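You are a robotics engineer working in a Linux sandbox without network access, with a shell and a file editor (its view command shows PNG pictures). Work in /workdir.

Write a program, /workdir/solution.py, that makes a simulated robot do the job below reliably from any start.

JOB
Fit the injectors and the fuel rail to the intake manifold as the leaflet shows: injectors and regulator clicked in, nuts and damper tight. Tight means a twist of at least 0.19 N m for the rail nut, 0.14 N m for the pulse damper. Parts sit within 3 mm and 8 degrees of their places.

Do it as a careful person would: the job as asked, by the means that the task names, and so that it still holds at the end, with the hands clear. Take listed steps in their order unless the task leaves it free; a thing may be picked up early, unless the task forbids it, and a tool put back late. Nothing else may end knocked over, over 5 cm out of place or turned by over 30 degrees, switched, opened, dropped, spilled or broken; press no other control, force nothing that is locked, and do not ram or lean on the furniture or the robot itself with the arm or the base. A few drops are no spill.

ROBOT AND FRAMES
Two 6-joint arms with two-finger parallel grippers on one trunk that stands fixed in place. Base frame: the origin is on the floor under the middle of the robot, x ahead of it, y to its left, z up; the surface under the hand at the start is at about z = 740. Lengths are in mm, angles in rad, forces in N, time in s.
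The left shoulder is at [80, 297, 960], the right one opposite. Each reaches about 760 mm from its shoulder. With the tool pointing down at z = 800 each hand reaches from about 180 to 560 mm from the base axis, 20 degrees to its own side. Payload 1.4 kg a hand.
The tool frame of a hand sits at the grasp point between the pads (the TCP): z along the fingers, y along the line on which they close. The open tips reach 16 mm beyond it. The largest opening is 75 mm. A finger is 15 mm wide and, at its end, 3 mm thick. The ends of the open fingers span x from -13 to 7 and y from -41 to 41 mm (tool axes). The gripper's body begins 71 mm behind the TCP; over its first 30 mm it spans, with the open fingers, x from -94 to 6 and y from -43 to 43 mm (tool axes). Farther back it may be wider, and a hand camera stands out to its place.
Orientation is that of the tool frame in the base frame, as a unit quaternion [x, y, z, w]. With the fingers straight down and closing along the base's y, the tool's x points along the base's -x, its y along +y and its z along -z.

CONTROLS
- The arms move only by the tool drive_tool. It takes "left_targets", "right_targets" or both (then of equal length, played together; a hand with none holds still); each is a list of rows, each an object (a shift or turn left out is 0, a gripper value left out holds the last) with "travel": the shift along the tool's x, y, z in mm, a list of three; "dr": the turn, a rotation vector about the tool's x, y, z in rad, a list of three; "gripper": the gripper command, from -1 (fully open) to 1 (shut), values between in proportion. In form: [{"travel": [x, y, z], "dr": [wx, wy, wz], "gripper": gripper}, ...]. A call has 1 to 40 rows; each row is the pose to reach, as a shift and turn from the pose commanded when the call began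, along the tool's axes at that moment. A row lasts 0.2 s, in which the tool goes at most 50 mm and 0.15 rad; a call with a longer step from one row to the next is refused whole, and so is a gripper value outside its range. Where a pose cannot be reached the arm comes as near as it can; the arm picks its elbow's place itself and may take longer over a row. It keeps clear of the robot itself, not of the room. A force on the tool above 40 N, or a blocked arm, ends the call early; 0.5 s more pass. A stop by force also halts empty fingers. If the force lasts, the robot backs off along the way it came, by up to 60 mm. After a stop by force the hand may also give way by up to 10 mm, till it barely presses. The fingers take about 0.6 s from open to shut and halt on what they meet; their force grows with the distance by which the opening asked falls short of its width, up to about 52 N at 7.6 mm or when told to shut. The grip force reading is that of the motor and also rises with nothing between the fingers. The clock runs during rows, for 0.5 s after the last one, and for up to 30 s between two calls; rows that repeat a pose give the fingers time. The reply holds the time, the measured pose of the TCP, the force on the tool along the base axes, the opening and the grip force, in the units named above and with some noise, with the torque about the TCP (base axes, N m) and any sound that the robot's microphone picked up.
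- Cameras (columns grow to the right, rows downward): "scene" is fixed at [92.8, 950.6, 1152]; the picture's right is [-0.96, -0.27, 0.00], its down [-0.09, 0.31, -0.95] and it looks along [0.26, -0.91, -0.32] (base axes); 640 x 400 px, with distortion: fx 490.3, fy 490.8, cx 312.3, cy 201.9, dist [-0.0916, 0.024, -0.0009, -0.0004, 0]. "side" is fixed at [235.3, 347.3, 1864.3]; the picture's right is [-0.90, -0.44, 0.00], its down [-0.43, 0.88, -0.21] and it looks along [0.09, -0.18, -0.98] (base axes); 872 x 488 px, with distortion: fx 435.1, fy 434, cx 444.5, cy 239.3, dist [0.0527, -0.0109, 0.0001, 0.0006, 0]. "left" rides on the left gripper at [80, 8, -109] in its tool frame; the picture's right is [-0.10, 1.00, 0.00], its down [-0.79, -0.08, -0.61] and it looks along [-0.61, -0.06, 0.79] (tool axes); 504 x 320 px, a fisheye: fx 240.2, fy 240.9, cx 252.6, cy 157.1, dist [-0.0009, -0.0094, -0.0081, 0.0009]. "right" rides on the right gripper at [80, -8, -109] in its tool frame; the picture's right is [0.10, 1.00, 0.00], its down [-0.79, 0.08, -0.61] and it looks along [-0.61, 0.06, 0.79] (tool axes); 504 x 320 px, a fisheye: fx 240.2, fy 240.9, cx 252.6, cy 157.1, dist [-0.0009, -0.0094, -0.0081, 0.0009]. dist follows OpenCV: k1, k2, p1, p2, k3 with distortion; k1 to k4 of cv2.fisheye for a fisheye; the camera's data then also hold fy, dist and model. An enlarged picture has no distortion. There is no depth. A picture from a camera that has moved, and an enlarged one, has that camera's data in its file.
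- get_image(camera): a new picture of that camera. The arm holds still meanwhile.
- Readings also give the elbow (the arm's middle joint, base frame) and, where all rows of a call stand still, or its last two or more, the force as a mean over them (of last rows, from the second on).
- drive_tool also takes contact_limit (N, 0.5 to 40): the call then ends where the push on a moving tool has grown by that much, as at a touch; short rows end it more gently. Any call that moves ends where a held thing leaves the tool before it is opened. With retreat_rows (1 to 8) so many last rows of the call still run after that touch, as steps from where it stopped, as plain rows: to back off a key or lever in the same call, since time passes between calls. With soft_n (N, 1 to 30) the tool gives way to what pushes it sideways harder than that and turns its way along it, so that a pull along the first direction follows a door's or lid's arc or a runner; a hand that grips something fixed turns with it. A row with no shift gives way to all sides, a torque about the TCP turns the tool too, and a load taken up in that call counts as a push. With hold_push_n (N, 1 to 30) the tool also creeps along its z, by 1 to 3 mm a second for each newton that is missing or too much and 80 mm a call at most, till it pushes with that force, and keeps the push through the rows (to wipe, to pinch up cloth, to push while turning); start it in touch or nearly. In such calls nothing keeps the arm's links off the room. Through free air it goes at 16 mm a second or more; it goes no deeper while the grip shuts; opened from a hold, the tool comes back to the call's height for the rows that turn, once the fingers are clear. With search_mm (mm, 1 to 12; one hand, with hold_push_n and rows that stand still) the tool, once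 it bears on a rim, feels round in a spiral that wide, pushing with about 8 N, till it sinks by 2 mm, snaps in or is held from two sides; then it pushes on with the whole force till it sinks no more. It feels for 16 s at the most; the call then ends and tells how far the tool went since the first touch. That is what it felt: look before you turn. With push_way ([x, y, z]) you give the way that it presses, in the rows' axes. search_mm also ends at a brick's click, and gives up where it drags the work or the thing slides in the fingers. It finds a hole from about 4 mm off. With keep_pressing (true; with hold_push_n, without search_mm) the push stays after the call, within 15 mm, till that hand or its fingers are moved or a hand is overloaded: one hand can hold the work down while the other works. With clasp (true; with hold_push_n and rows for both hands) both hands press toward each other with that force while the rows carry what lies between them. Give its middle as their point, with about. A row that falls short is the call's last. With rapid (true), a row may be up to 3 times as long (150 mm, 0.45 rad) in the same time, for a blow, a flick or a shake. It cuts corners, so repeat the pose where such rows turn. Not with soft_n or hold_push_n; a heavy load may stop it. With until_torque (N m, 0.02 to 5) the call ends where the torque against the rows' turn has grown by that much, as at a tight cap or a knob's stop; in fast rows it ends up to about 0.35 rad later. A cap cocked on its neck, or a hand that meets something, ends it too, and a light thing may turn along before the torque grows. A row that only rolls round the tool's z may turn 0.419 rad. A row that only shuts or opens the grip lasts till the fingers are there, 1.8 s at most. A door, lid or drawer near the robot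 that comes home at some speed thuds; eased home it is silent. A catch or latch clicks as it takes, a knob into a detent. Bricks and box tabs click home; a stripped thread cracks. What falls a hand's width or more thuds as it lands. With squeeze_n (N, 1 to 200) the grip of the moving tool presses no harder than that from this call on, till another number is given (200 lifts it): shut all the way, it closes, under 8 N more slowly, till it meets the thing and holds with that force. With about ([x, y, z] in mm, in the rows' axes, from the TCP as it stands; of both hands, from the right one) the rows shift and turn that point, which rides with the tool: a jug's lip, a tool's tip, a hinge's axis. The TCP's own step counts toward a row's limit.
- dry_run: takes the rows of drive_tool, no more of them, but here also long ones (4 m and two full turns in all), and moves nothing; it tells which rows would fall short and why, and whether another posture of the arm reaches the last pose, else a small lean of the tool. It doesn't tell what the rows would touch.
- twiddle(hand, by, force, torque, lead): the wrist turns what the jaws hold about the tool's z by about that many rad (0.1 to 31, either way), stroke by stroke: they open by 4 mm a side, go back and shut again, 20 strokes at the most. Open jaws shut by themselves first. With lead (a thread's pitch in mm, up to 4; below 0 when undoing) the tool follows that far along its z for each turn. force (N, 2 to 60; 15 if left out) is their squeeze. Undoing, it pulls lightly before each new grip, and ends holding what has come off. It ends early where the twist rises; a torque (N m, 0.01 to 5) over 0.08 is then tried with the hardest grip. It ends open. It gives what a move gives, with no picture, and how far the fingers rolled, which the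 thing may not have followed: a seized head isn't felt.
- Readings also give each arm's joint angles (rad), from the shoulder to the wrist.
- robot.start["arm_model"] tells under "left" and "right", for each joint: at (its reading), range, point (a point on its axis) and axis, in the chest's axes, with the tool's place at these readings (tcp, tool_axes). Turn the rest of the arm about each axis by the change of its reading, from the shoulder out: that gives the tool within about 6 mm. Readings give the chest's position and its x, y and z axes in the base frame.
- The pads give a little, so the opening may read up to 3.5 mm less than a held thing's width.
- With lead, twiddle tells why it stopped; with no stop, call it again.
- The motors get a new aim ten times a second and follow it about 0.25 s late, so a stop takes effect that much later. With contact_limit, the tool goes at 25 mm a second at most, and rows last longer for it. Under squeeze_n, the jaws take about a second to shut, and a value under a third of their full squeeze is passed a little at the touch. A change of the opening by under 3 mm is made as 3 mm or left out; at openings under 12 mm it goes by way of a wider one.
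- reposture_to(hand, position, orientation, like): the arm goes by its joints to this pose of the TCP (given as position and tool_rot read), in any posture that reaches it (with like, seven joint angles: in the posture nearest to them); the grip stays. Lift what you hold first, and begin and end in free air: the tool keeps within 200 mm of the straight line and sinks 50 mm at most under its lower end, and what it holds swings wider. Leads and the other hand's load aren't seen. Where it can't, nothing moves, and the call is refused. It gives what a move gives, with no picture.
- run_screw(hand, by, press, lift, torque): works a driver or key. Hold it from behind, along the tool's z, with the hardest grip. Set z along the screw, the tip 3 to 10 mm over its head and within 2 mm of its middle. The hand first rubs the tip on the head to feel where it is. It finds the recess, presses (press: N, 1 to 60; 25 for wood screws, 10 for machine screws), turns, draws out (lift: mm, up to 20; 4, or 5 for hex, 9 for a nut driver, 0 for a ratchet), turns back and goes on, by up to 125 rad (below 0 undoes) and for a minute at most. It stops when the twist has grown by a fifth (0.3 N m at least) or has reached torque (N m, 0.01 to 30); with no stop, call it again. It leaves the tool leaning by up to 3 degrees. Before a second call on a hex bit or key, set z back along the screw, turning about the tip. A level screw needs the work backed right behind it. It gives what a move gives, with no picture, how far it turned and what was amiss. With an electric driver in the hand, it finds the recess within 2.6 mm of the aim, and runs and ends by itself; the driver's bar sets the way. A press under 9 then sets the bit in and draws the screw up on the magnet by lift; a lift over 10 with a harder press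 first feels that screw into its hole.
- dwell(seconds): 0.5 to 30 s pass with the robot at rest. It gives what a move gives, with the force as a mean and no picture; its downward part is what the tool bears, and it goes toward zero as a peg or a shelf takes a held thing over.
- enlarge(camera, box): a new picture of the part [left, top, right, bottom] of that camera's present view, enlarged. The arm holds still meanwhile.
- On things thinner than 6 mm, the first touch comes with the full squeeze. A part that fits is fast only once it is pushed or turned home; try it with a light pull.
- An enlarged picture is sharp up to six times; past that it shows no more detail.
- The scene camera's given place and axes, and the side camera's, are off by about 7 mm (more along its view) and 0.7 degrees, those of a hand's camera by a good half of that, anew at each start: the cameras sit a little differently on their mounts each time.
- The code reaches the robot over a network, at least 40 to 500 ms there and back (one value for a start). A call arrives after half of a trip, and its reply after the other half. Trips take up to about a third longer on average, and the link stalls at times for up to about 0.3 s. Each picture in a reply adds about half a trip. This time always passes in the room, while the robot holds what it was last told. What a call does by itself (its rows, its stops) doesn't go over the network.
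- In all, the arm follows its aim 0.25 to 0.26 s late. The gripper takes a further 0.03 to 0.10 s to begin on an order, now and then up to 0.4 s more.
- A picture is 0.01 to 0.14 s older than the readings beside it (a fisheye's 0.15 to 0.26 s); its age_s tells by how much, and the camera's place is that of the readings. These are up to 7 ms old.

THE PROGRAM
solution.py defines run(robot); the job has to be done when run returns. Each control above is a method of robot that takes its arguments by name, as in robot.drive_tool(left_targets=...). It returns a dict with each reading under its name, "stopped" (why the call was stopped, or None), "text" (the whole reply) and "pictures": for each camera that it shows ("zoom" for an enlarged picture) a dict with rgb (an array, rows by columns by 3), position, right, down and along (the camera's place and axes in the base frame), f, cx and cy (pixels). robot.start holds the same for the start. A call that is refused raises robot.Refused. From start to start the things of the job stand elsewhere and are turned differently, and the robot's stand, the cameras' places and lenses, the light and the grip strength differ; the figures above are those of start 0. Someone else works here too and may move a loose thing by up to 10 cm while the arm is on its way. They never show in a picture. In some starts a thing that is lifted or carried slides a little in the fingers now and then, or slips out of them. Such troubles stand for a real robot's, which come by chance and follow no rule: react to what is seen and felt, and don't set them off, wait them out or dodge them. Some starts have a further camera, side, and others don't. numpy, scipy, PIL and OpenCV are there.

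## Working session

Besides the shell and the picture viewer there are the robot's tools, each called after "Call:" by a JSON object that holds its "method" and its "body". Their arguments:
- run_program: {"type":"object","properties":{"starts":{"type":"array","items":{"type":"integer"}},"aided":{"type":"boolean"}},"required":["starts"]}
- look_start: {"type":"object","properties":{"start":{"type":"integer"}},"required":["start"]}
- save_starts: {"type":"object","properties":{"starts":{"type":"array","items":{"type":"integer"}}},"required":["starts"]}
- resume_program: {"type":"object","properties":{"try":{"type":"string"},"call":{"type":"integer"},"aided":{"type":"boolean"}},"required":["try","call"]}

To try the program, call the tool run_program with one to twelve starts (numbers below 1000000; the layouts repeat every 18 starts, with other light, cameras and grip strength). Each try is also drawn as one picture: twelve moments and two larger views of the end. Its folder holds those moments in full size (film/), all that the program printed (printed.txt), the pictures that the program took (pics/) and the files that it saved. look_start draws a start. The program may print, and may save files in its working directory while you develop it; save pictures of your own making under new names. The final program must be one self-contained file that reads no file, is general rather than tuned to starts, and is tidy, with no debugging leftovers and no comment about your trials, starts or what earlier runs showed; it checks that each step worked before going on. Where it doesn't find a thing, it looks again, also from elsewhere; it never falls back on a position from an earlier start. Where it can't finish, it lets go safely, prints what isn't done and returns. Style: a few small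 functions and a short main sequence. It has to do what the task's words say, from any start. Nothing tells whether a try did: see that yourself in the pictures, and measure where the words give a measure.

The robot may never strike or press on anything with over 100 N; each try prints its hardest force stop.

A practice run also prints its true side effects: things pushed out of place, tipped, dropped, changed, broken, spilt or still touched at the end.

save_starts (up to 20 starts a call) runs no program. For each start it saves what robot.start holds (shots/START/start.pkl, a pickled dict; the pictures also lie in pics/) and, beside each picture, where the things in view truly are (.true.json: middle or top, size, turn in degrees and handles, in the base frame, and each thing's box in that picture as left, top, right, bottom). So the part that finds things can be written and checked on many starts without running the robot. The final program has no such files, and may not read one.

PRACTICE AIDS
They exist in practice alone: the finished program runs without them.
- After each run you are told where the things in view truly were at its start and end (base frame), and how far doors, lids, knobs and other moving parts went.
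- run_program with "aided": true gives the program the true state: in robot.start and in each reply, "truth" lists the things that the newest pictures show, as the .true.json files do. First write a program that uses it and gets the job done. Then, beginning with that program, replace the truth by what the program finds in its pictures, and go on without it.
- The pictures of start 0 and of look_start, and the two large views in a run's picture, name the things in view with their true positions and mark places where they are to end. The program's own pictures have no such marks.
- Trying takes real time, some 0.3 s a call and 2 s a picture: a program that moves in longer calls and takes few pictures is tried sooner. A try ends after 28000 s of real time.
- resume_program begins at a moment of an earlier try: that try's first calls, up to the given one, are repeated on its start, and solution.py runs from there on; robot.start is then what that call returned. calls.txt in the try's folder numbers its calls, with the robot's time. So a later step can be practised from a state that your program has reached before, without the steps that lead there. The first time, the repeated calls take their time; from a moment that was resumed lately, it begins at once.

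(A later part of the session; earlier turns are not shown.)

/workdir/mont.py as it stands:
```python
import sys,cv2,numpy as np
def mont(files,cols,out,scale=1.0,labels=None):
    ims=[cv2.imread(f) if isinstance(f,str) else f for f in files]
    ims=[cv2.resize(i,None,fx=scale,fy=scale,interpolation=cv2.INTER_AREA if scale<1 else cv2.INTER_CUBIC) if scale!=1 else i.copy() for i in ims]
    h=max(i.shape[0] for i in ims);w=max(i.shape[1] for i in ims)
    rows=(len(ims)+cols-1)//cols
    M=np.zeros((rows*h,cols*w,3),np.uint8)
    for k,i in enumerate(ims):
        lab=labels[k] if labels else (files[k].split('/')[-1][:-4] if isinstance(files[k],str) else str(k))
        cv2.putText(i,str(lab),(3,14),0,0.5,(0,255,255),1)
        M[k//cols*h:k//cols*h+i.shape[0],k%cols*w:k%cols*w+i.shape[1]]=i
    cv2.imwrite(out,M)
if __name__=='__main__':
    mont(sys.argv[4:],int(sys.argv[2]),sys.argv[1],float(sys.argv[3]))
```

```bash
cd /workdir; cat src/i_plan.py src/j_handle.py src/k_screw.py
```

```text
# ---------------------------------------------------------------- choosing grips

BACK, SLACK, LIFT = 40.0, 14.0, 30.0
PASSING, NEVER = 4.0, np.inf


@functools.lru_cache(maxsize=None)
def hand_shape(width):
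    """The hand with its fingers anywhere between gripping a width and standing open round it."""
    return Shape(*fingers(width), *fingers(width + SLACK / 2)[:4], *fingers(width + SLACK), *HAND_BODY)


@functools.lru_cache(maxsize=None)
def grasps(kind):
    """The tool's poses, in a thing's frame, in which the fingers can grip it, and the widths that they grip."""
    tilts = np.arange(-10, 11) * 0.3 if kind.sides > 1 else np.arange(-1, 10) * 0.15
    tools, widths = [], []
    for (height, width), side, tilt in itertools.product(kind.stations, spun(kind.sides), tilts):
        tool = kind.spine @ side @ pose(Z * height, DOWN @ turn(-Y * tilt)) @ pose(-PINCH)
        if hand_shape(width).distance(apply(inverse(tool), kind.skin), 1).min() > -0.4:
            tools.append(tool)
            widths.append(width)
    return np.array(tools), np.array(widths, float)


def strain(arm, *stages):
    """What it costs the arm to take the tool through some poses, of which there may be many alternatives."""
    ease = np.min([leeway(arm.angles(tools)) for tools in stages], 0)
    return np.where(ease > 0.05, 0.12 / np.maximum(ease, 0.05), NEVER)


def effort(arm, thing, tools, widths, lift):
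    """What it costs to grip or let go of a resting thing, for each of many poses of the tool."""
    stages = [tools, tools @ pose(-Z * BACK), shifted(tools, Z * lift)]
    cost, widths = strain(arm, *stages), np.broadcast_to(widths, tools.shape[:-2])
    solids, room = obstacles(arm, thing, False), np.full(cost.shape, 25.0)
    for width in np.unique(widths):
        for stage, gap in zip([tools] + stages, np.round([width, width + SLACK, width + SLACK, width])):
            live = (cost < NEVER) & (widths == width) & (room > -1)
            if live.any():
                room[live] = np.minimum(room[live], room_for(arm, arm.angles(stage[live]), gap, solids))
    lean = np.arccos(np.clip(-tools[..., 2, 2], -1, 1))
    return np.where(room > -1, cost + 5 / (np.maximum(room, -1) + 2) + lean ** 2, NEVER)


@functools.lru_cache(maxsize=None)
def meeting_poses():
    """Poses in the air between the arms, in which a thing's middle may change hands."""
    chance = np.random.default_rng(0)
    return pose(chance.uniform([300, -70, 930], [480, 70, 1080], (1200, 3)), Rotation.random(1200, chance).as_matrix())


def meeting_strain(arm, tools):
    """The strain of an arm that meets the other one; it keeps high and to its own side."""
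    rear = apply(tools, [[-43, 0, -195], [90, 0, -120]])
    fine = (rear[..., 2].min(-1) > TABLE + 200) & (rear[..., 0, 1] * arm.sign > 40)
    cost = np.full(fine.shape, NEVER)
    cost[fine] = strain(arm, tools[fine], tools[fine] @ pose(-Z * BACK))
    return cost


def handovers(arm, kind, grasp, width):
    """For each grasp of the other arm, the cost of taking over a thing that is held so, and the thing's pose."""
    tools, widths = grasps(kind)
    places = meeting_poses() @ pose(-kind.shape.middle)
    giving = meeting_strain(arm, places @ grasp)
    best = np.argsort(giving)[:150]
    costs = giving[best, None] + meeting_strain(arm.other, places[best, None] @ tools)
    cost = costs.min(0) + PASSING
    for taken in np.unique(widths):
        live = (cost < NEVER) & (widths == taken)
        for gap in (taken, taken + SLACK):
            hand, needs = hand_points(gap)
            if live.any():
                room = clearance(apply(tools[live], hand), needs, [(hand_shape(width), grasp)], floor=-np.inf)
                cost[live] += np.where(room > 2, 4 / np.maximum(room, 2), NEVER)
            live &= cost < NEVER
    return cost, places[best[costs.argmin(0)]]


def free_spots(bench, thing):
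    """Places before the manifold, or on it, where a small thing can stand for the other arm to take."""
    points = apply(bench.manifold.at, grid(range(-150, 1, 15), range(-176, 177, 22), [400]))
    ring = (thing.shape.high[0] + 3) * spun(8)[:, :3, 0]
    levels = ground(bench.things, points[:, None] + ring).reshape(len(points), -1)
    points[:, 2] = levels.max(1)
    others = [(other.shape, other.at) for other in bench.things if other is not thing]
    room = clearance(points[:, None] + grid([0], [0], [30, 60]), 0.0, others, 30)
    cost = np.abs(points[:, 1]) / 50 + points[:, 0] / 100 - room / 4
    return pose([points[i] for i in np.argsort(cost) if np.ptp(levels[i]) < 1 and room[i] > 20][:6])


class Plan:
    """The cheapest ways to bring a thing to one of some seats: at once, or by way of the other hand.

    A thing that is to be screwed on needs a grip that can turn it by a sweep.
    """

    def __init__(self, bench, thing, seats, lift, sweep=0.0):
        self.bench, self.thing, self.kind, self.lift, self.sweep = bench, thing, thing.kind, lift, sweep
        self.seats = (seats[:, None] @ (spun(24) if len(self.kind.twins) == 6 else self.kind.twins)).reshape(-1, 4, 4)
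        self.tools, self.widths = grasps(self.kind)
        self.finish = {arm: self.finishing(arm, self.tools, self.widths).min(0) for arm in bench.arms}
        self.value = dict(self.finish)
        for arm in bench.arms:
            for i in np.argsort(self.finish[arm])[:3]:
                if self.kind.sides > 1 and self.finish[arm][i] < NEVER:
                    further = self.finish[arm][i] + handovers(arm, self.kind, self.tools[i], self.widths[i])[0]
                    self.value[arm.other] = np.minimum(self.value[arm.other], further)

    def finishing(self, arm, tools, widths):
        """For each seat and grasp, the cost of fitting the thing. A soft wrist pushes best from straight over it."""
        costs = [effort(arm, self.thing, (self.seats @ upright(0 * Z, -a))[:, None] @ tools, widths, self.lift)
                 for a in np.unique([0, self.sweep])]
        wrists = apply(self.seats[:, None] @ tools, [-TCP - 35 * Z])[..., 0, :] - self.seats[:, None, :3, 3]
        return np.max(costs, 0) + (np.arccos(unit(wrists)[..., 2]) / 0.4) ** 2

    def stands(self):
        """Poses in which the thing can be set down, and for each arm the cost of going on from there."""
        stands = (free_spots(self.bench, self.thing)[:, None] @ self.kind.twins)
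        tools = stands[:, :, None] @ self.tools
        return stands, {arm: (effort(arm, self.thing, tools, self.widths, LIFT) + self.finish[arm]).min((1, 2))
                        for arm in self.bench.arms}

    def passing(self, arm, grasp, width):
        """The cheapest way to give the thing to the other arm: its cost, the thing's pose and that arm's grasp."""
        if self.kind.sides > 1:
            cost, places = handovers(arm, self.kind, grasp, width)
            i = (cost + self.value[arm.other]).argmin()
            return cost[i] + self.value[arm.other][i], places[i], i
        stands, onward = self.stands
        cost = effort(arm, self.thing, stands @ grasp, width, LIFT) + onward[arm.other][:, None] + PASSING
        return cost.min(), stands.reshape(-1, 4, 4)[cost.argmin()], None

    def pick(self, thing):
        """The cheapest way to take up a thing: its cost, the arm, the grasp and its width."""
        tools, options, best = self.kind.twins[:, None] @ self.tools, [], (NEVER, None, None, None)
        for arm in self.bench.arms:
            cost = effort(arm, thing, thing.at @ tools, self.widths, LIFT)
            options += [(cost[twin, i], arm, twin, i) for i, twin in enumerate(cost.argmin(0)) if cost[twin, i] < NEVER]
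        least = {arm: PASSING + self.value[arm.other].min() for arm in self.bench.arms}
        options.sort(key=lambda option: option[0] + min(self.finish[option[1]][option[3]], least[option[1]]))
        for count, (cost, arm, twin, i) in enumerate(options):
            onward = self.finish[arm][i]
            if least[arm] < min(onward, best[0] - cost) and (count < 12 or best[0] == NEVER):
                onward = min(onward, self.passing(arm, self.tools[i], self.widths[i])[0])
            if cost + onward < best[0]:
                best = cost + onward, arm, tools[twin, i], self.widths[i]
        return best


# ---------------------------------------------------------------- taking and carrying

def pictures_of(arm, thing):
    arm.rest()
    if thing.kind is RAIL:
        return [arm.picture(), arm.picture(thing.middle, 150)]
    return [arm.picture(thing.middle, 2 * thing.shape.reach + 35)]


def look(arm, thing, doubt):
    """Measures a thing that the hand is about to grip, and which is in doubt by so many mm."""
    views, kind, before = pictures_of(arm, thing), thing.kind, thing.at
    slack = 0.05 if thing.arm or kind in LEANING else 0.012
    quality, at = refine(views, thing, [doubt] * 3 + [slack, slack, 0.06], [2 * doubt, doubt, 1.2])
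    if quality < SEEN + 0.05:
        for shift in grid([-1, 1], [-1, 1], [0]) * doubt * 1.5:
            thing.put(shifted(before, shift))
            quality, at = max((quality, at), refine(views, thing, [doubt] * 3 + [0.08] * 3, [3 * doubt, doubt, 1.2]),
                              key=lambda found: found[0])
    thing.put(at if quality > SEEN - 0.1 else before)
    if quality <= SEEN - 0.1:
        raise Lost(thing)


def grip(arm, thing, grasp, width):
    """Shuts the fingers on a thing, looking at it on the way in."""
    arm.jaws(width + SLACK)
    move(arm, thing.at @ grasp @ pose(-Z * BACK))
    for doubt, back in ((4, 14), (1.5, 0)):
        look(arm, thing, doubt)
        arm.slide(thing.at @ grasp @ pose(-Z * back), 0.5, 0.8)
    arm.jaws(0, thing.kind.squeeze)
    if not -5 < arm.gap - width < 3:
        let_go(arm, width)
        raise Trouble(f"the {arm.side} hand did not get the {thing.kind.name}")


def take(arm, thing, grasp, width):
    thing.arm, thing.hold, arm.load, arm.width = arm, inverse(grasp), thing, width


def ease_off(arm):
    arm.push(1)
    arm.drive([arm.angles(shifted(arm.at, Z * 1.5))] * 2)


def let_go(arm, width):
    """Opens the fingers and draws the hand back."""
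    if arm.load and arm.load.arm is arm:
        arm.load.rest, arm.load.arm = arm.load.at, None
    arm.load = None
    arm.jaws(width + SLACK)
    arm.slide(arm.at @ pose(-Z * BACK), 0.6)


def check_hold(arm):
    """Measures how the thing sits in the fingers. From this one side, its distance is hard to tell."""
    thing, views = arm.load, pictures_of(arm, arm.load)
    (axes, spread), before = play_of(thing), thing.hold
    found = [refine(views, thing, np.multiply(spread, [0.3, 0.3, 0.3, 1, 1, 1]), [5, 2.5, 1], thing.at @ axes)]
    if found[0][0] < SEEN and arm.gap > 3:
        for slip in np.random.default_rng(0).normal(0, spread, (14, 6)) * [2, 0, 2, 0, 4, 1]:
            thing.hold = before @ nudged(axes, slip) @ inverse(axes)
            quality, at = refine(views, thing, spread, [8, 4, 2, 1], thing.at @ axes)
            found.append((quality - 0.05, at))
    quality, at = max(found, key=lambda pair: pair[0])
    thing.hold = inverse(arm.at) @ at
    if arm.gap < 3 or quality < 0.25:
        thing.hold = before
        raise Lost(thing)
    return quality


def lift(arm):
    arm.slide(shifted(arm.at, Z * (LIFT + arm.load.sunk)), 0.4)
    arm.load.sunk = 0.0


def pick_up(arm, thing, grasp, width):
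    park(arm.other)
    grip(arm, thing, grasp, width)
    take(arm, thing, grasp, width)
    lift(arm)
    check_hold(arm)


def hand_over(arm, place, grasp, width):
    thing = arm.load
    move(arm, place @ inverse(thing.hold))
    check_hold(arm)
    grip(arm.other, thing, grasp, width)
    take(arm.other, thing, grasp, width)
    let_go(arm, arm.width)
    park(arm)
    check_hold(arm.other)


def feet(kind, at):
    """The lowest points on a thing's upright axes."""
    points = PORTS if kind is RAIL else np.zeros((1, 3))
    return apply(at, points + Z * kind.shape.high[2] * (at[2, 2] < 0))


def marks_on(thing, at):
    """The points of a thing that are to be looked at closely, and how wide."""
    return apply(at, STUDS + Z * 20 if thing.kind is RAIL else [thing.shape.middle]), min(2 * thing.shape.reach + 50, 190)


def line_up(arm, seat, entry, within, host):
    """Brings the held thing to just over the height at which it enters its seat on a host, seen by both hands' cameras.

    Returns the seat as it has been measured, and the arms that see it.
    """
    thing, kind, spot = arm.load, arm.load.kind, apply(inverse(host.at), seat[:3, 3])
    (marks, size), height = marks_on(thing, shifted(seat, Z * entry)), 18 if kind is RAIL else 10
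    park(arm.other)
    move(arm, shifted(seat, Z * (entry + height)) @ inverse(thing.hold))
    middle = np.mean([*feet(kind, seat) + Z * entry, *marks], 0)
    tried = [(arm.at @ arm.mount)[:3, 3]]
    eyes = [arm, arm.other][:1 + go_and_see(arm.other, middle, 260, 0.55, tried, thing)]
    for count in range(8):
        expected = feet(kind, thing.at)
        while measure([view for one in eyes for view in pictures(one, marks, size)], thing) < 0.38:
            tried.append((arm.other.at @ arm.other.mount)[:3, 3])
            if len(tried) > 3 or arm.gap < 3 or not go_and_see(arm.other, middle, 240, 0.7, tried, thing):
                raise Lost(thing)
            check_hold(arm)
        seat = pose(apply(host.at, spot), seat[:3, :3])
        off = feet(kind, thing.at) - feet(kind, seat)
        if height < 8 and norm(off[:, :2], axis=1).max() < within + 0.1 * count and np.ptp(off[:, 2]) < 3:
            break
        height = np.clip(1.5 + norm(feet(kind, thing.at) - expected, axis=1).max(), 2.5, height)
        arm.slide(shifted(seat, Z * (entry + height)) @ inverse(thing.hold), 0.5, 0.5)
    return seat, eyes


def set_down(arm, place):
    line_up(arm, place, 0, 2, arm.things[0])
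    park(arm.other)
    arm.push(4, 2)
    ease_off(arm)
    let_go(arm, arm.width)


def fetch(bench, things, seats, entry, sweep=0.0):
    """Gets one of the things into a hand that can fit it to one of the seats. Returns that arm and seat."""
    plan = Plan(bench, things[0], seats, entry + 20, sweep)
    for _ in range(7):
        arm = next((thing.arm for thing in things if thing.arm), None)
        if arm is None:
            (cost, arm, grasp, width), thing = min(((plan.pick(thing), thing) for thing in things), key=lambda way: way[0][0])
            if cost == NEVER:
                break
            plan.thing, things = thing, [thing]
            pick_up(arm, thing, grasp, width)
        grasp = inverse(arm.load.hold)
        costs = plan.finishing(arm, grasp[None], arm.width)[:, 0]
        onward, place, taking = plan.passing(arm, grasp, arm.width) if costs.min() > PASSING else (NEVER, None, None)
        if costs.min() < onward:
            return arm, plan.seats[costs.argmin()]
        if onward == NEVER:
            break
        if taking is None:
            set_down(arm, place)
        else:
            hand_over(arm, place, plan.tools[taking], plan.widths[taking])
    raise Trouble(f"there is no way to bring the {plan.kind.name} to its place")


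# ---------------------------------------------------------------- screwing

LEAD, SIXTH = 1.25 / (2 * np.pi), np.pi / 3
ON_THREAD = [0.3, 0.3, 0.5, 0.02, 0.02, 0.1]


def best_strokes(arm, thing):
    """How well the arm can turn a thing on its thread, in which grasp, and the yaws at which a stroke begins and ends."""
    tools, yaws = grasps(thing.kind)[0], -np.arange(36) * SIXTH / 4
    leans = np.arccos(-tools[:, 2, 2])
    tools = shifted(tools, np.outer(6 * np.sin(leans) + 5.5 * np.cos(leans) - 5.5, Z))
    q = arm.angles(pose(thing.at[:3, 3] - 6 * Z, turns(Z, yaws))[:, None] @ tools)
    ease, best = leeway(q), (-np.inf,)
    ease[ease > 0.07] *= room_for(arm, q[ease > 0.07], arm.gap, obstacles(arm, thing, False)) > -4
    for steps in (12, 8, 4):
        runs = np.lib.stride_tricks.sliding_window_view(ease, steps + 1, axis=0).min(-1)
        merit = np.where(runs > 0.07, np.minimum(runs, 0.25) - leans ** 2 + 0.05 * steps, -np.inf)
        first, grasp = np.unravel_index(merit.argmax(), merit.shape)
        best = max(best, (merit.max(), tools[grasp], yaws[first], yaws[first + steps]), key=lambda way: way[0])
    return best


def swing(arm, thing, grasp, by, pace, sink=0.0, **options):
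    """Turns the hand clockwise round a thing's upright axis; tells whether it was stopped."""
    yaw, shares = yaw_of(arm.at @ inverse(grasp)), np.linspace(0, 1, int(abs(by) / pace) + 2)[1:]
    places = pose(thing.at[:3, 3] - np.outer(shares, Z * sink), turns(Z, yaw - by * shares))
    return arm.drive(arm.angles(places @ grasp), **options)


def tighten(arm, thing, torque, room):
    """Turns on in small steps, by some room at most, till the twist is a torque. Returns the greatest twist."""
    gap, twists = arm.gap, [0]
    while len(twists) < room / 0.03 and max(twists) < torque and arm.gap < gap + 1:
        arm.drive(arm.angles(turned(arm.at, -Z * 0.03, thing.at[:3, 3])[None].repeat(3, 0)))
        twists.append(arm.moment[2])
    return max(twists)


def screw_down(bench, thing, seat, torque):
    """Screws a thing that has caught its thread down, stroke by stroke, till it is tight. Returns the arm."""
    (merit, *stroke), arm = max(((best_strokes(arm, thing), arm) for arm in bench.arms), key=lambda way: way[0][0])
    if merit == -np.inf:
        raise Trouble(f"there is no room to turn the {thing.kind.name}")
    (grasp, first, last), width = stroke, thing.kind.stations[0][1]
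    idle, unseen_turn = [0.05], np.inf
    park(arm.other)
    for count in range(60):
        start = first - (first - yaw_of(thing.at) + 0.1) % SIXTH + 0.1 if thing.kind is NUT else first
        arm.jaws(width + SLACK)
        if count:
            swing(arm, thing, grasp, -2 - wrap(start - yaw_of(arm.at @ inverse(grasp)) - 2), 0.25, rapid=True)
        else:
            move(arm, upright(thing.at[:3, 3], start) @ grasp @ pose(-Z * 20))
        if unseen_turn > 12:
            unseen_turn, height = 0, thing.at[2, 3]
            if measure(pictures(arm, [thing.middle], 70), thing, ON_THREAD) < 0.38:
                raise Lost(thing)
            thing.rest = upright([*seat[:2, 3], height], start)
        arm.slide(upright(thing.at[:3, 3], start) @ grasp, 0.5)
        arm.jaws(0)
        pace = 0.09 if thing.at[2, 3] - seat[2, 3] < 1.2 else 0.14
        stopped = swing(arm, thing, grasp, start - last, pace, 0.8, until_torque=0.6 * torque)
        left = wrap(yaw_of(arm.at @ inverse(grasp)) - last - 2) + 2
        needed = np.median(idle) + torque + 0.05
        tight = stopped and tighten(arm, thing, needed + 0.09, min(left + 0.1, 0.7)) > needed
        gone, unseen_turn = start - last - left, unseen_turn + start - last - left
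        thing.rest = upright([*seat[:2, 3], max(thing.at[2, 3] - LEAD * gone, seat[2, 3])], yaw_of(arm.at @ inverse(grasp)))
        if tight:
            let_go(arm, width)
            return arm
        idle += [] if stopped else [arm.moment[2]]
    raise Trouble(f"the {thing.kind.name} does not come tight")
```

```bash
cd /workdir; cat src/l_job.py src/m_main.py; cat dev/trace.py dev/full.py dev/tail_common.py dev/lg.sh dev/ed.py
```

```text
# ---------------------------------------------------------------- the job

class Step:
    """A step of the leaflet: a kind of part and its seats on the manifold or the rail.

    The part enters its seat at a height over it, must be within some mm there and goes in under a push.
    Then it may have to be pressed till it clicks, or be screwed down a length of thread to a torque.
    """

    def __init__(self, kind, host, seats, entry, within, push=0.0, clicks=False, thread=0.0, torque=0.0):
        self.kind, self.host, self.seats, self.entry, self.within = kind, host, seats, entry, within
        self.push, self.clicks, self.thread, self.torque = push, clicks, thread, torque

    def open_seats(self, bench):
        host = bench.all(self.host)[0].at
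        seats = pose(apply(host, self.seats[:, :3, 3]), self.seats[:, :3, :3])
        taken = [thing.at[:2, 3] for thing in bench.all(self.kind) if thing.fitted]
        return seats[[all(norm(seat[:2, 3] - place) > 10 for place in taken) for seat in seats]]


STEPS = [Step(SEAL, MANIFOLD, pose(PORTS + Z * PORT_FLOOR), 4.5, 0.6, 4),
         Step(INJECTOR, MANIFOLD, pose(PORTS + Z * 36), 19.5, 1.0, 6, clicks=True),
         Step(SPACER, MANIFOLD, pose(STUDS + Z * BOSS_TOP), 51, 0.8, 4),
         Step(RAIL, MANIFOLD, pose([Z * 103.3]), 17, 0.8, 6),
         Step(NUT, MANIFOLD, pose(STUDS + Z * 137.8), 10.2, 0.6, thread=7.4, torque=0.19),
         Step(REGULATOR, RAIL, upright([SOCKET + Z * 35.3], -np.pi / 2), 9.7, 0.7, 9, clicks=True),
         Step(DAMPER, RAIL, pose([NIPPLE + Z * 37.5]), 9.5, 0.6, thread=4.2, torque=0.14)]


def enter(arm, step, seat, host):
    """Lowers the held part into its seat, or onto its thread. Returns the seat and the arms that see it."""
    thing, depth = arm.load, step.entry - 1.8 if step.torque else 2.5
    for attempt in range(4):
        seat, eyes = line_up(arm, seat, step.entry, step.within, host)
        later = np.array([seat, seat]) @ inverse(thing.hold) @ pose([0 * Z, -Z * BACK])
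        if step.torque or room_for(arm, arm.angles(later), arm.gap, arm_solids(arm.other, arm.other.q, arm.other.gap)).min() < 15:
            park(arm.other)
            eyes = [arm]
        arm.push(4, (rise(thing, seat) - depth + 3) / 4 + 1)
        for _ in range(3 if step.push else 0):
            before = rise(thing, seat)
            arm.press(feet(thing.kind, thing.at).mean(0), step.push)
            arm.push(3, max(rise(thing, seat), 3) / 3)
            if not depth < rise(thing, seat) < before - 1.5:
                break
        if attempt and rise(thing, seat) > depth:
            arm.push(5, search_mm=3)
        if rise(thing, seat) < depth:
            return seat, eyes
        arm.push(1)
        arm.slide(shifted(arm.at, Z * (step.entry + 10 - rise(thing, seat))), 0.4)
    raise Trouble(f"the {step.kind.name} does not go into its seat")


def rise(thing, seat):
    return (feet(thing.kind, thing.at) - feet(thing.kind, seat))[:, 2].mean()


def is_seated(eyes, thing, seat):
    """Looks with both hands' cameras whether a part that has been let go sits in its seat."""
    (marks, size), arm = marks_on(thing, thing.at), eyes[0]
    tried = [(one.at @ one.mount)[:3, 3] for one in eyes]
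    for attempt in range(3):
        if attempt or len(eyes) < 2:
            eyes = [arm, arm.other][:1 + go_and_see(arm.other, marks.mean(0), 260, 0.6, tried, thing)]
            tried.append((arm.other.at @ arm.other.mount)[:3, 3])
        slack = 0.1 + 0.1 * attempt
        if measure([view for one in eyes for view in pictures(one, marks, size)], thing, [2, 2, 3, slack, slack, 0.05]) > 0.38:
            off = feet(thing.kind, thing.at) - feet(thing.kind, seat)
            return norm(off, axis=1).max() < 2.6 and angle(thing.at[:3, 2], seat[:3, 2]) < 0.1
    raise Lost(thing)


def press_flat(arm, thing):
    """Presses with both fingertips on a ring that sits askew, a little toward its high side."""
    up = thing.at[:3, 2] * np.sign(thing.at[2, 2])
    point = thing.middle + up * thing.shape.middle[2] - 3 * unit(up * [1, 1, 0])
    tips = apply(arm.at, [[-5, 0, 15.5], [7, 0, 15.5]])
    lowest = tips[0] + (tips[1] - tips[0]) * np.clip(0.5 + (tips[0, 2] - tips[1, 2]) / 3, 0, 1)
    arm.jaws(13)
    arm.slide(shifted(arm.at, point + 4 * Z - lowest), 0.5, 0.8)
    arm.push(3, 2)
    arm.press(point, 9)
    arm.push(1)
    arm.slide(arm.at @ pose(-Z * BACK), 0.6)
    arm.jaws(40)


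def fit_part(bench, step):
    """Fetches one part, fits it and checks that it sits."""
    loose = [thing for thing in bench.all(step.kind) if not thing.fitted]
    seats = shifted(step.open_seats(bench), Z * step.thread)
    arm, seat = fetch(bench, loose, seats, step.entry - step.thread, SIXTH * bool(step.thread))
    thing = arm.load
    seat, eyes = enter(arm, step, shifted(seat, -Z * step.thread), bench.all(step.host)[0])
    thing.sunk = step.entry
    if step.clicks and not any(arm.press(thing.at[:3, 3], force) for force in (23, 30, 33)):
        raise Trouble(f"the {step.kind.name} does not click in")
    if step.thread:
        swing(arm, thing, inverse(upright(thing.at[:3, 3], yaw_of(thing.at))) @ arm.at, SIXTH, 0.1,
              hold_push_n=4, push_way=(-arm.at[2, :3]).tolist())
    ease_off(arm)
    let_go(arm, arm.width)
    if step.thread:
        thing.rest = upright(seat[:3, 3] + Z * step.thread, yaw_of(thing.at))
        eyes = [screw_down(bench, thing, seat, step.torque)]
    for _ in range(3):
        thing.fitted = is_seated(eyes, thing, seat) or step.clicks
        if thing.fitted or step.kind is not SEAL or norm(thing.at[:2, 3] - seat[:2, 3]) > 5:
            break
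        press_flat(arm, thing)
    if not thing.fitted:
        raise Trouble(f"the {step.kind.name} does not sit in its place")
    if step.kind is INJECTOR:
        thing.rest = upright(seat[:3, 3], yaw_of(thing.at))


def put_away(bench, arm):
    """Lays what the hand holds on a free part of the table."""
    thing = arm.load
    places = apply(bench.manifold.at, grid(range(-160, 100, 30), range(-420, 421, 30), [0]))
    turnings = pose(rot=turns(Z, np.arange(12) * np.pi / 6) @ thing.at[:3, :3])
    turnings[:, :3, 3] = -apply(turnings, [thing.shape.middle])[:, 0]
    turnings[:, 2, 3] += 12 - apply(turnings, thing.kind.skin)[..., 2].min(1)
    poses = (pose(places)[:, None] @ turnings).reshape(-1, 4, 4)
    tools = poses @ inverse(thing.hold)
    cost = effort(arm, thing, tools, round(arm.gap), LIFT) + np.abs(poses[:, 1, 3]) / 200
    room = clearance(apply(poses[cost < NEVER], thing.kind.skin), 0.0, obstacles(arm, other=False), 40, -np.inf)
    cost[cost < NEVER] += np.where(room > 3, 60 / np.maximum(room, 3), NEVER)
    if cost.min() == NEVER:
        raise Trouble(f"there is no room to lay the {thing.kind.name} down")
    park(arm.other)
    move(arm, tools[cost.argmin()])
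    arm.push(3, 6)
    ease_off(arm)
    let_go(arm, arm.gap)


def recover(bench, trouble):
    """Frees the hands after a trouble. A thing that is lost is forgotten; returns where it was."""
    lost = trouble.thing if isinstance(trouble, Lost) else None
    for arm in bench.arms:
        arm.rest()
        if arm.load and arm.gap < 3:
            lost = arm.load
        if arm.load and arm.gap > 3 and arm.load.arm is arm:
            lift(arm)
        elif norm(arm.at[:3, 3] - home(arm)[:3, 3]) > 30:
            let_go(arm, max(arm.gap, 15))
    if lost and lost.arm:
        put_away(bench, lost.arm)
    if lost in bench.things and not lost.fitted:
        bench.things.remove(lost)
        return lost.middle
    return None


def carry_out(bench, step):
    """Fits all the parts of a step, and tries again after a trouble."""
    near, troubles = None, 0
    while len(step.open_seats(bench)):
        try:
            if near is not None or all(thing.fitted for thing in bench.all(step.kind)):
                look_for(bench, step.kind, near)
            near = None
            fit_part(bench, step)
        except Trouble as trouble:
            print(f"Trouble: {trouble}.")
            troubles += 1
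            if troubles > 8:
                raise
            near = recover(bench, trouble)


def clear_hands(bench):
    for arm in bench.arms:
        with contextlib.suppress(Trouble, arm.robot.Refused):
            if arm.load:
                put_away(bench, arm)
            park(arm)


def run(robot):
    bench, steps = Bench(robot), list(STEPS)
    try:
        survey(bench)
        while steps:
            carry_out(bench, steps[0])
            steps.pop(0)
    except (Trouble, robot.Refused) as trouble:
        print(f"Stopped: {trouble}. Not done: {', '.join(step.kind.name for step in steps)}.")
    clear_hands(bench)
B=[None];VW=[None]
def st(arm,tag=''):
    b=B[0];t=arm.load
    log('   ',tag,arm.side[0],'F',arm.force,'gap',arm.gap,('load '+rel(b,t.at)) if t else apply(inverse(b.manifold.at),apply(arm.at,PINCH)).round(1))
def tru(name):
    log('    truth',name,[(t['centre'],t['yaw'],t['tilt']) for t in (B[0].arms[0].robot.truth or []) if t['name']==name])
def _ref(r,views,thing,*a,**k): VW[0]=(r[0],views)
traced('refine',_ref)
PRE=[None]
def _look(r,arm,thing,doubt):
    log('  look',arm.side,thing.kind.name,f'{VW[0][0]:.2f}','moved',(thing.middle-PRE[0]).round(1),rel(B[0],thing.at));snap(VW[0][1][-1],'look',[thing])
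traced('look',_look,lambda arm,thing,d:PRE.__setitem__(0,thing.middle))
def _hold(r,arm):
    d=difference(PRE[0],arm.load.hold)*DEG;log('  hold',arm.side,f'{r or 0:.2f}',d.round(1),'gap',arm.gap);[snap(v,f'hold{i}') for i,v in enumerate(VW[0][1])]
traced('check_hold',_hold,lambda arm:PRE.__setitem__(0,arm.load.hold))
def _m0(views,thing=None,*a): PRE[0]=({v.arm:v.arm.at for v in views},thing and thing.hold,time.time());dump(views,thing)
def _m1(r,views,thing=None,*a):
    log('  measure',f'{r:.2f} {time.time()-PRE[0][2]:.1f}s',*[f'{a.side[0]}{(a.at[:3,3]-t[:3,3]).round(1)}' for a,t in PRE[0][0].items()],*([f'hold{(difference(PRE[0][1],thing.hold)*DEG).round(1)}'] if thing and thing.arm else []),rel(B[0],thing.at) if thing else '')
    [snap(v,f'm{i}') for i,v in enumerate(views) if v.model!='fisheye' or r<.5]
def dump(views,thing):
    os.makedirs('kv',exist_ok=True);save(B[0],'m','kv')
    pickle.dump((thing and B[0].things.index(thing),[dict(side=v.arm.side,rgb=cv2.imencode('.jpg',v.rgb,[cv2.IMWRITE_JPEG_QUALITY,97,cv2.IMWRITE_JPEG_SAMPLING_FACTOR,cv2.IMWRITE_JPEG_SAMPLING_FACTOR_444])[1],d={k:x for k,x in v.__dict__.items() if k not in('rgb','smooth','arm','hand')}) for v in views]),open(f'kv/{Counted.n:04d}_v.pkl','wb'))
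traced('measure',_m1,_m0)
def _gr(arm,thing,g,w):
    g=inverse(thing.kind.spine)@g;log('grip',arm.side,thing.kind.name,f'h{apply(g,PINCH)[2]:.0f} t{np.arccos(-g[2,2]):.2f}',rel(B[0],thing.at))
traced('grip',lambda r,arm,*a:st(arm,'gripped'),_gr)
def still(arm,n=3,**o):
    r=arm.robot.drive_tool(**{arm.side+'_targets':[{}]*n},**o);arm.note(r);return r
def way(arm): return (-arm.at[2,:3]).tolist()
_run=run
def run(robot):
    robot=Counted(robot);bench=B[0]=restore(robot,BLOB) if 'BLOB' in globals() else Bench(robot)
    try: body(bench)
    except Exception: log(traceback.format_exc());print(traceback.format_exc()[-300:])
    save(bench,'end')
def see(arm,t,size=70):
    measure([v for a in (arm,arm.other) for v in pictures(a,apply(t.at,STUDS+Z*20) if t.kind is RAIL else [t.middle],size)],t)
TN={SEAL:'injector seal',INJECTOR:'fuel injector',SPACER:'rail spacer',RAIL:'fuel rail',NUT:'rail nut',REGULATOR:'pressure regulator',DAMPER:'pulse damper'}
def near(t):
    c=[x for x in (B[0].arms[0].robot.truth or []) if x['name']==TN[t.kind]]
    if not c: return ''
    x=min(c,key=lambda x:norm(x['centre']-t.middle));return f"true {x['centre']} {x['yaw']} {x['tilt']}"
_push=Arm.push
def push_(arm,f,*a,**k):
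    r=_push(arm,f,*a,**k)
    if f>1: st(arm,f'push{f} {k or ""}')
    return r
Arm.push=push_
_press=Arm.press
def press_(arm,p,f):
    r=_press(arm,p,f);st(arm,f'press{f} {r}');return r
Arm.press=press_
traced('swing',lambda r,arm,t,g,by,*a,**k:by>0 and log('    swing',f'{by:.2f}',bool(r),apply(inverse(B[0].manifold.at),apply(arm.at,PINCH)).round(1),'Mz',arm.moment[2],'gap',arm.gap,f'z {t.at[2,3]-740:.1f}',near(t)))
traced('tighten',lambda r,arm,t,tq,room:log('    tighten',r,f'{tq:.2f} {room:.2f}',arm.moment[2],arm.gap,near(t)))
traced('best_strokes',lambda r,arm,*a:log('  strokes',arm.side,f'{r[0]:.2f}',len(r)>1 and (f't{np.arccos(-r[1][2,2]):.2f}',np.round(r[2:],2))))
traced('is_seated',lambda r,e,t,s:log('  seated',r,len(e),near(t)))
traced('fit_part',lambda r,b,s:(save(b,s.kind.name),log('FITTED',s.kind.name,f'{b.arms[0].robot.t:.0f}s')))
def _insp(r,bench,kind,place):
    log('inspect',kind.name,place.round(),f'{r[0]:.2f}',r[1] is not None and rel(bench,r[1]))
    if r[1] is not None: snap(LAST[0],f'insp_{kind.name}_{r[0]:.2f}',[Thing(kind,r[1])])
LAST=[None]
traced('close_view',lambda r,*a:r and LAST.__setitem__(0,r))
traced('inspect',_insp)
traced('find_large',lambda r,v,k:log('large',k.name,f'{r[0]:.2f}',r[1] is not None and rel(B[0],r[1])))
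traced('find_leaflet',lambda r,v,k:log('large leaflet',f'{r[0]:.2f}',r[1] is not None and rel(B[0],r[1])))
def _sv(r,b):
    log('SURVEY',{k.name:len(b.all(k)) for k in [*PARTS,*LARGE] if len(b.all(k))!=PARTS.get(k,1)},b.manifold.at[:3,3]);save(b,'survey')
traced('survey',_sv)
def _rc(b,t): log('TROUBLE',t,''.join(f' <{f.name}' for f in traceback.extract_tb(t.__traceback__)[::-1] if f.name!='g'));save(b,'trouble')
traced('recover',lambda r,*a:log('recovered',r),_rc)
traced('look_for',lambda *a:0,lambda b,k,n=None:log('LOOK_FOR',k.name,n))
traced('put_away',lambda *a:0,lambda b,a:log('PUT_AWAY',a.side))
traced('set_down',lambda *a:0,lambda a,p:log('SET_DOWN',a.side,rel(B[0],p)))
traced('press_flat',lambda *a:0,lambda a,p:log('PRESS_FLAT',a.side))
traced('line_up',lambda r,arm,*a:save(B[0],'lined'))
def body(b):
    try:
        if 'BLOB' not in globals(): survey(b)
        for s in STEPS: carry_out(b,s)
        log('ALL DONE')
    except Trouble as t: log('GAVE UP',t);print('GAVE UP',t)
    clear_hands(b)


# ================================================================ DEV ONLY
import pickle, time, traceback, base64, os
np.set_printoptions(suppress=True, precision=2, linewidth=190)
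LOG = open("log.txt", "a")
T0 = time.time()
DEG = np.array([1, 1, 1, 57.3, 57.3, 57.3])
class Counted:
    n = 0
    def __init__(self, robot): self.robot, self.start, self.Refused, self.t, self.truth, self.pics = robot, robot.start, robot.Refused, 0, robot.start.get('truth'), 0
    def __getattr__(self, name):
        def call(**k):
            Counted.n += 1
            r = getattr(self.robot, name)(**k)
            self.t = r.get('time_s', self.t); self.last = r
            if r.get('truth'): self.truth = r['truth']
            txt = r.get('text', '')
            if r.get('stopped') or 'sound' in txt or 'heard' in txt or 'click' in txt or 'thud' in txt or 'crack' in txt:
                log('   !!', name, r.get('stopped'), {a: b for a, b in r.items() if a.startswith('sound')}, [l for l in txt.split('\n') if not l.startswith(('left', 'right', 'chest', 'time'))][:4])
            return r
        return call
def log(*a):
    print(f"[{Counted.n:4d} {time.time()-T0:5.0f}]", *a, file=LOG, flush=True)
def truth(reply, name):
    return [t for t in (reply.get("truth") or []) if t["name"] == name]
KINDS = {k.name: k for k in list(globals().values()) if isinstance(k, Kind)}
def save(bench, tag, where='st'):
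    arms = [{k: v for k, v in a.__dict__.items() if k not in ('robot', 'things', 'other', 'load', 'reply', 'whole')} for a in bench.arms]
    lens = [{k: v for k, v in a.whole.__dict__.items() if k in ('model', 'dist', 'focal', 'centre', 'size')} for a in bench.arms]
    things = [dict({k: v for k, v in t.__dict__.items() if k not in ('shape',)}, kind=t.kind.name, arm=t.arm and t.arm.side) for t in bench.things]
    os.makedirs(where, exist_ok=True)
    pickle.dump((Counted.n, arms, lens, things), open(f'{where}/{Counted.n:04d}_{tag}.pkl', 'wb'))
def restore(robot, blob):
    n, arms, lens, things = pickle.loads(blob); Counted.n = n
    b = Bench.__new__(Bench); b.things, b.views, b.arms = [], [], []
    for d, l in zip(arms, lens):
        a = Arm.__new__(Arm); a.__dict__.update(d); a.robot, a.things, a.load = robot, b.things, None
        if len(a.error)>18: a.wander=a.error[18:];a.error=a.error[:18];a.doubt=a.doubt[:18,:18]
        a.whole = View.__new__(View); a.whole.__dict__.update(l); b.arms.append(a)
    b.arms[0].other, b.arms[1].other = b.arms[::-1]
    for d in things:
        t = Thing(KINDS[d['kind']], d['rest']); t.__dict__.update(d, kind=t.kind, arm=d['arm'] and b.arms[d['arm'] == 'right'])
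        if t.arm: t.arm.load = t
        b.things.append(t)
    b.manifold = b.things[0]
    if robot: [a.note(robot.start) for a in b.arms]
    return b
def draw(view, items, col=(0, 255, 255), step=1.0):
    im = view.rgb[..., ::-1].copy()
    for shape, T, screens in items:
        o = Outline(view, shape, inverse(view.at) @ T, screens, step)
        for x, y in o.origin.round().astype(int): im[y, x] = col
    return im
def snap(view, tag, things=None):
    os.makedirs('ov', exist_ok=True)
    ts = view.arm.things if things is None else things
    im = draw(view, [(t.shape, t.at, screens_for(view, t)) for t in ts] + [(view.hand[0][0], view.at @ view.hand[0][1], [])], step=1.0 if view.model != 'fisheye' else 3)
    cv2.imwrite(f'ov/{Counted.n:04d}_{tag.replace(" ", "_")}.jpg', im, [cv2.IMWRITE_JPEG_QUALITY, 92])
def rel(bench, at):
    d = inverse(bench.manifold.at) @ at
    return f'{d[:3,3].round(1)} z{d[:3,2].round(2)} x{d[:3,0].round(2)}'
def traced(name, after, before=None):
    f = globals()[name]
    def g(*a, **k):
        if before: before(*a, **k)
        try: r = f(*a, **k)
        except Trouble as e:
            if name in ('look', 'check_hold'): after(None, *a, **k)
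            raise
        after(r, *a, **k); return r
    globals()[name] = g
#!/bin/bash
# lg.sh run from to : log lines between calls
awk -v a=$2 -v b=$3 '{n=substr($0,2,4)+0; if(n>=a&&n<=b) print}' /workdir/runs/$1/log.txt | sed -E 's/^\[ *([0-9]+) +[0-9]+\]/\1/; s/ x\[[^]]*\]//g; s/ +/ /g; s/\[ /[/g' | cut -c1-${4:-190}
def sub(p,*pairs):
    p='/workdir/'+p;s=open(p).read()
    for a,b in pairs:
        assert a in s,(p,a)
        s=s.replace(a,b)
    open(p,'w').write(s)
def func(p,name,new):
    import re
    p='/workdir/'+p;s=open(p).read()
    m=re.search(r'^( *)(def|class) '+name+r'\b.*\n(?:(?:\1 +.*)?\n)*',s,re.M);assert m,name
    tail=len(m.group(0))-len(m.group(0).rstrip('\n'))
    open(p,'w').write(s[:m.start()]+(new.strip('\n')+'\n'*tail if new.strip() else '')+s[m.end():])
```

```bash
cd /workdir; cat dev/lib.py dev/m1.py; ls dev; ls runs | tail -20; ls runs/032_start3
```

```text
import glob,pickle,sys,os,json
sys.path.insert(0,'/workdir')
from mont import mont
for f in sorted(glob.glob('/workdir/src/*.py')): exec(compile(open(f).read(),f,'exec'))
np.set_printoptions(suppress=True,precision=2,linewidth=170)
def draw(view,items,im=None,k=1,col=(0,255,255),step=1.0,screens=()):
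    if im is None: im=cv2.resize(view.rgb[...,::-1],None,fx=k,fy=k,interpolation=cv2.INTER_CUBIC) if k!=1 else view.rgb[...,::-1].copy()
    for shape,T in items:
        o=Outline(view,shape,inverse(view.at)@T,[(s,inverse(view.at)@t) for s,t in screens],step)
        for p in (o.origin+.5)*k-.5:
            x,y=int(round(p[0])),int(round(p[1]))
            if 0<=y<im.shape[0] and 0<=x<im.shape[1]: im[y,x]=col
    return im
def tri(obs):
    A=np.zeros((3,3));b=np.zeros(3)
    for v,p in obs:
        r=v.rays([p])[0];M=np.eye(3)-np.outer(r,r);A+=M;b+=M@v.at[:3,3]
    x=np.linalg.solve(A,b)
    return x,[round(float(norm(v.project(x)-p)),1) for v,p in obs]
class Bag: pass
def load_rec(path):
    rec,man,TR=pickle.load(open(path,'rb'));out=[]
    for r in rec:
        v=View.__new__(View);v.__dict__.update(r['d']);v.rgb=cv2.imdecode(r['rgb'],1)
        v.smooth=cv2.GaussianBlur(np.log(v.rgb.astype(np.float32)+12),(0,0),.8)
        v.tag=r['tag'];v.hand=[(fingers(round(r['gap'])),inverse(r['mount']))];v.arm=Bag();v.arm.side=r['side'];v.arm.things=[];v.arm.mount=r['mount'];v.arm.other=Bag();v.arm.other.at=r['other'];v.arm.other.gap=75
        out.append(v)
    return out,man,TR
def state(path):
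    import glob as g
    src=open('/workdir/dev/tail_common.py').read().replace('open("log.txt", "a")','open("/tmp/log.txt","a")')
    if 'restore' not in globals(): exec(src,globals())
    return restore(None,open(sorted(g.glob(path))[-1],'rb').read())
def pic(path,arm):
    d=json.load(open(path.replace('.png','.json')));d['rgb']=cv2.imread(path)[...,::-1]
    view=View(d);arm.set_read(view.given@inverse(arm.given_mount))
    view.at,view.arm=arm.at@arm.mount,arm;view.hand=[(fingers(round(arm.gap)),inverse(arm.mount))]
    return view
def kv(run,n):
    b=state(f'{run}/kv/{n:04d}_m.pkl');i,vs=pickle.load(open(f'{run}/kv/{n:04d}_v.pkl','rb'));out=[]
    for r in vs:
        v=View.__new__(View);v.__dict__.update(r['d']);v.rgb=cv2.imdecode(r['rgb'],1)
        v.smooth=cv2.GaussianBlur(np.log(v.rgb.astype(np.float32)+12),(0,0),.8)
        v.arm=b.arms[r['side']=='right'];v.hand=[(fingers(round(v.arm.gap)),inverse(v.arm.mount))];out.append(v)
    return b,(b.things[i] if i else None),out
def kvs(run): return sorted(int(os.path.basename(f)[:4]) for f in glob.glob(run+'/kv/*_v.pkl'))
import sys;sys.path.insert(0,'dev')
from lib import *
import lib,time
run=sys.argv[1]
for n in kvs(run):
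    if len(sys.argv)>2 and not int(sys.argv[2])<=n<=int(sys.argv[3]): continue
    b,t,vs=kv(run,n)
    if not t: continue
    h=t.hold;t0=time.time()
    r=measure(vs,t,None if t.arm else [2,2,3,.1,.1,.05])
    print(n,t.kind.name,f'{r:.2f} {time.time()-t0:.1f}s',(difference(h,t.hold)*lib.DEG).round(1) if t.arm else '',lib.rel(b,t.at)[:45],f'tint {tint(vs,t,t.at):.2f}')
c1.py
d1.py
dimfit.py
e1.py
e2.py
e3.py
e4.py
e5.py
e6.py
e7.py
ed.py
f1.py
f2.py
f3.py
f4.py
full.py
g1.py
k1.py
k2.py
k3.py
k4.py
lg.sh
lib.py
m1.py
m2.py
m3.py
p1.py
p2.py
p3.py
plan1.py
prof.py
q1.py
r1.py
r2.py
run_survey.py
t1.py
t_survey.py
tail_common.py
trace.py
v1.py
018_start0
019_start0
020_start0
021_start0
022_start0
023_start0
024_start0
025_start0
026_start0
027_start0
028_start0
029_start0
030_start0
031_start1
032_start1
032_start3
032_start4
032_start6
033_start3
034_start3
calls.txt
film
film.png
kv
log.txt
ov
pics
printed.txt
solution.py
st
```

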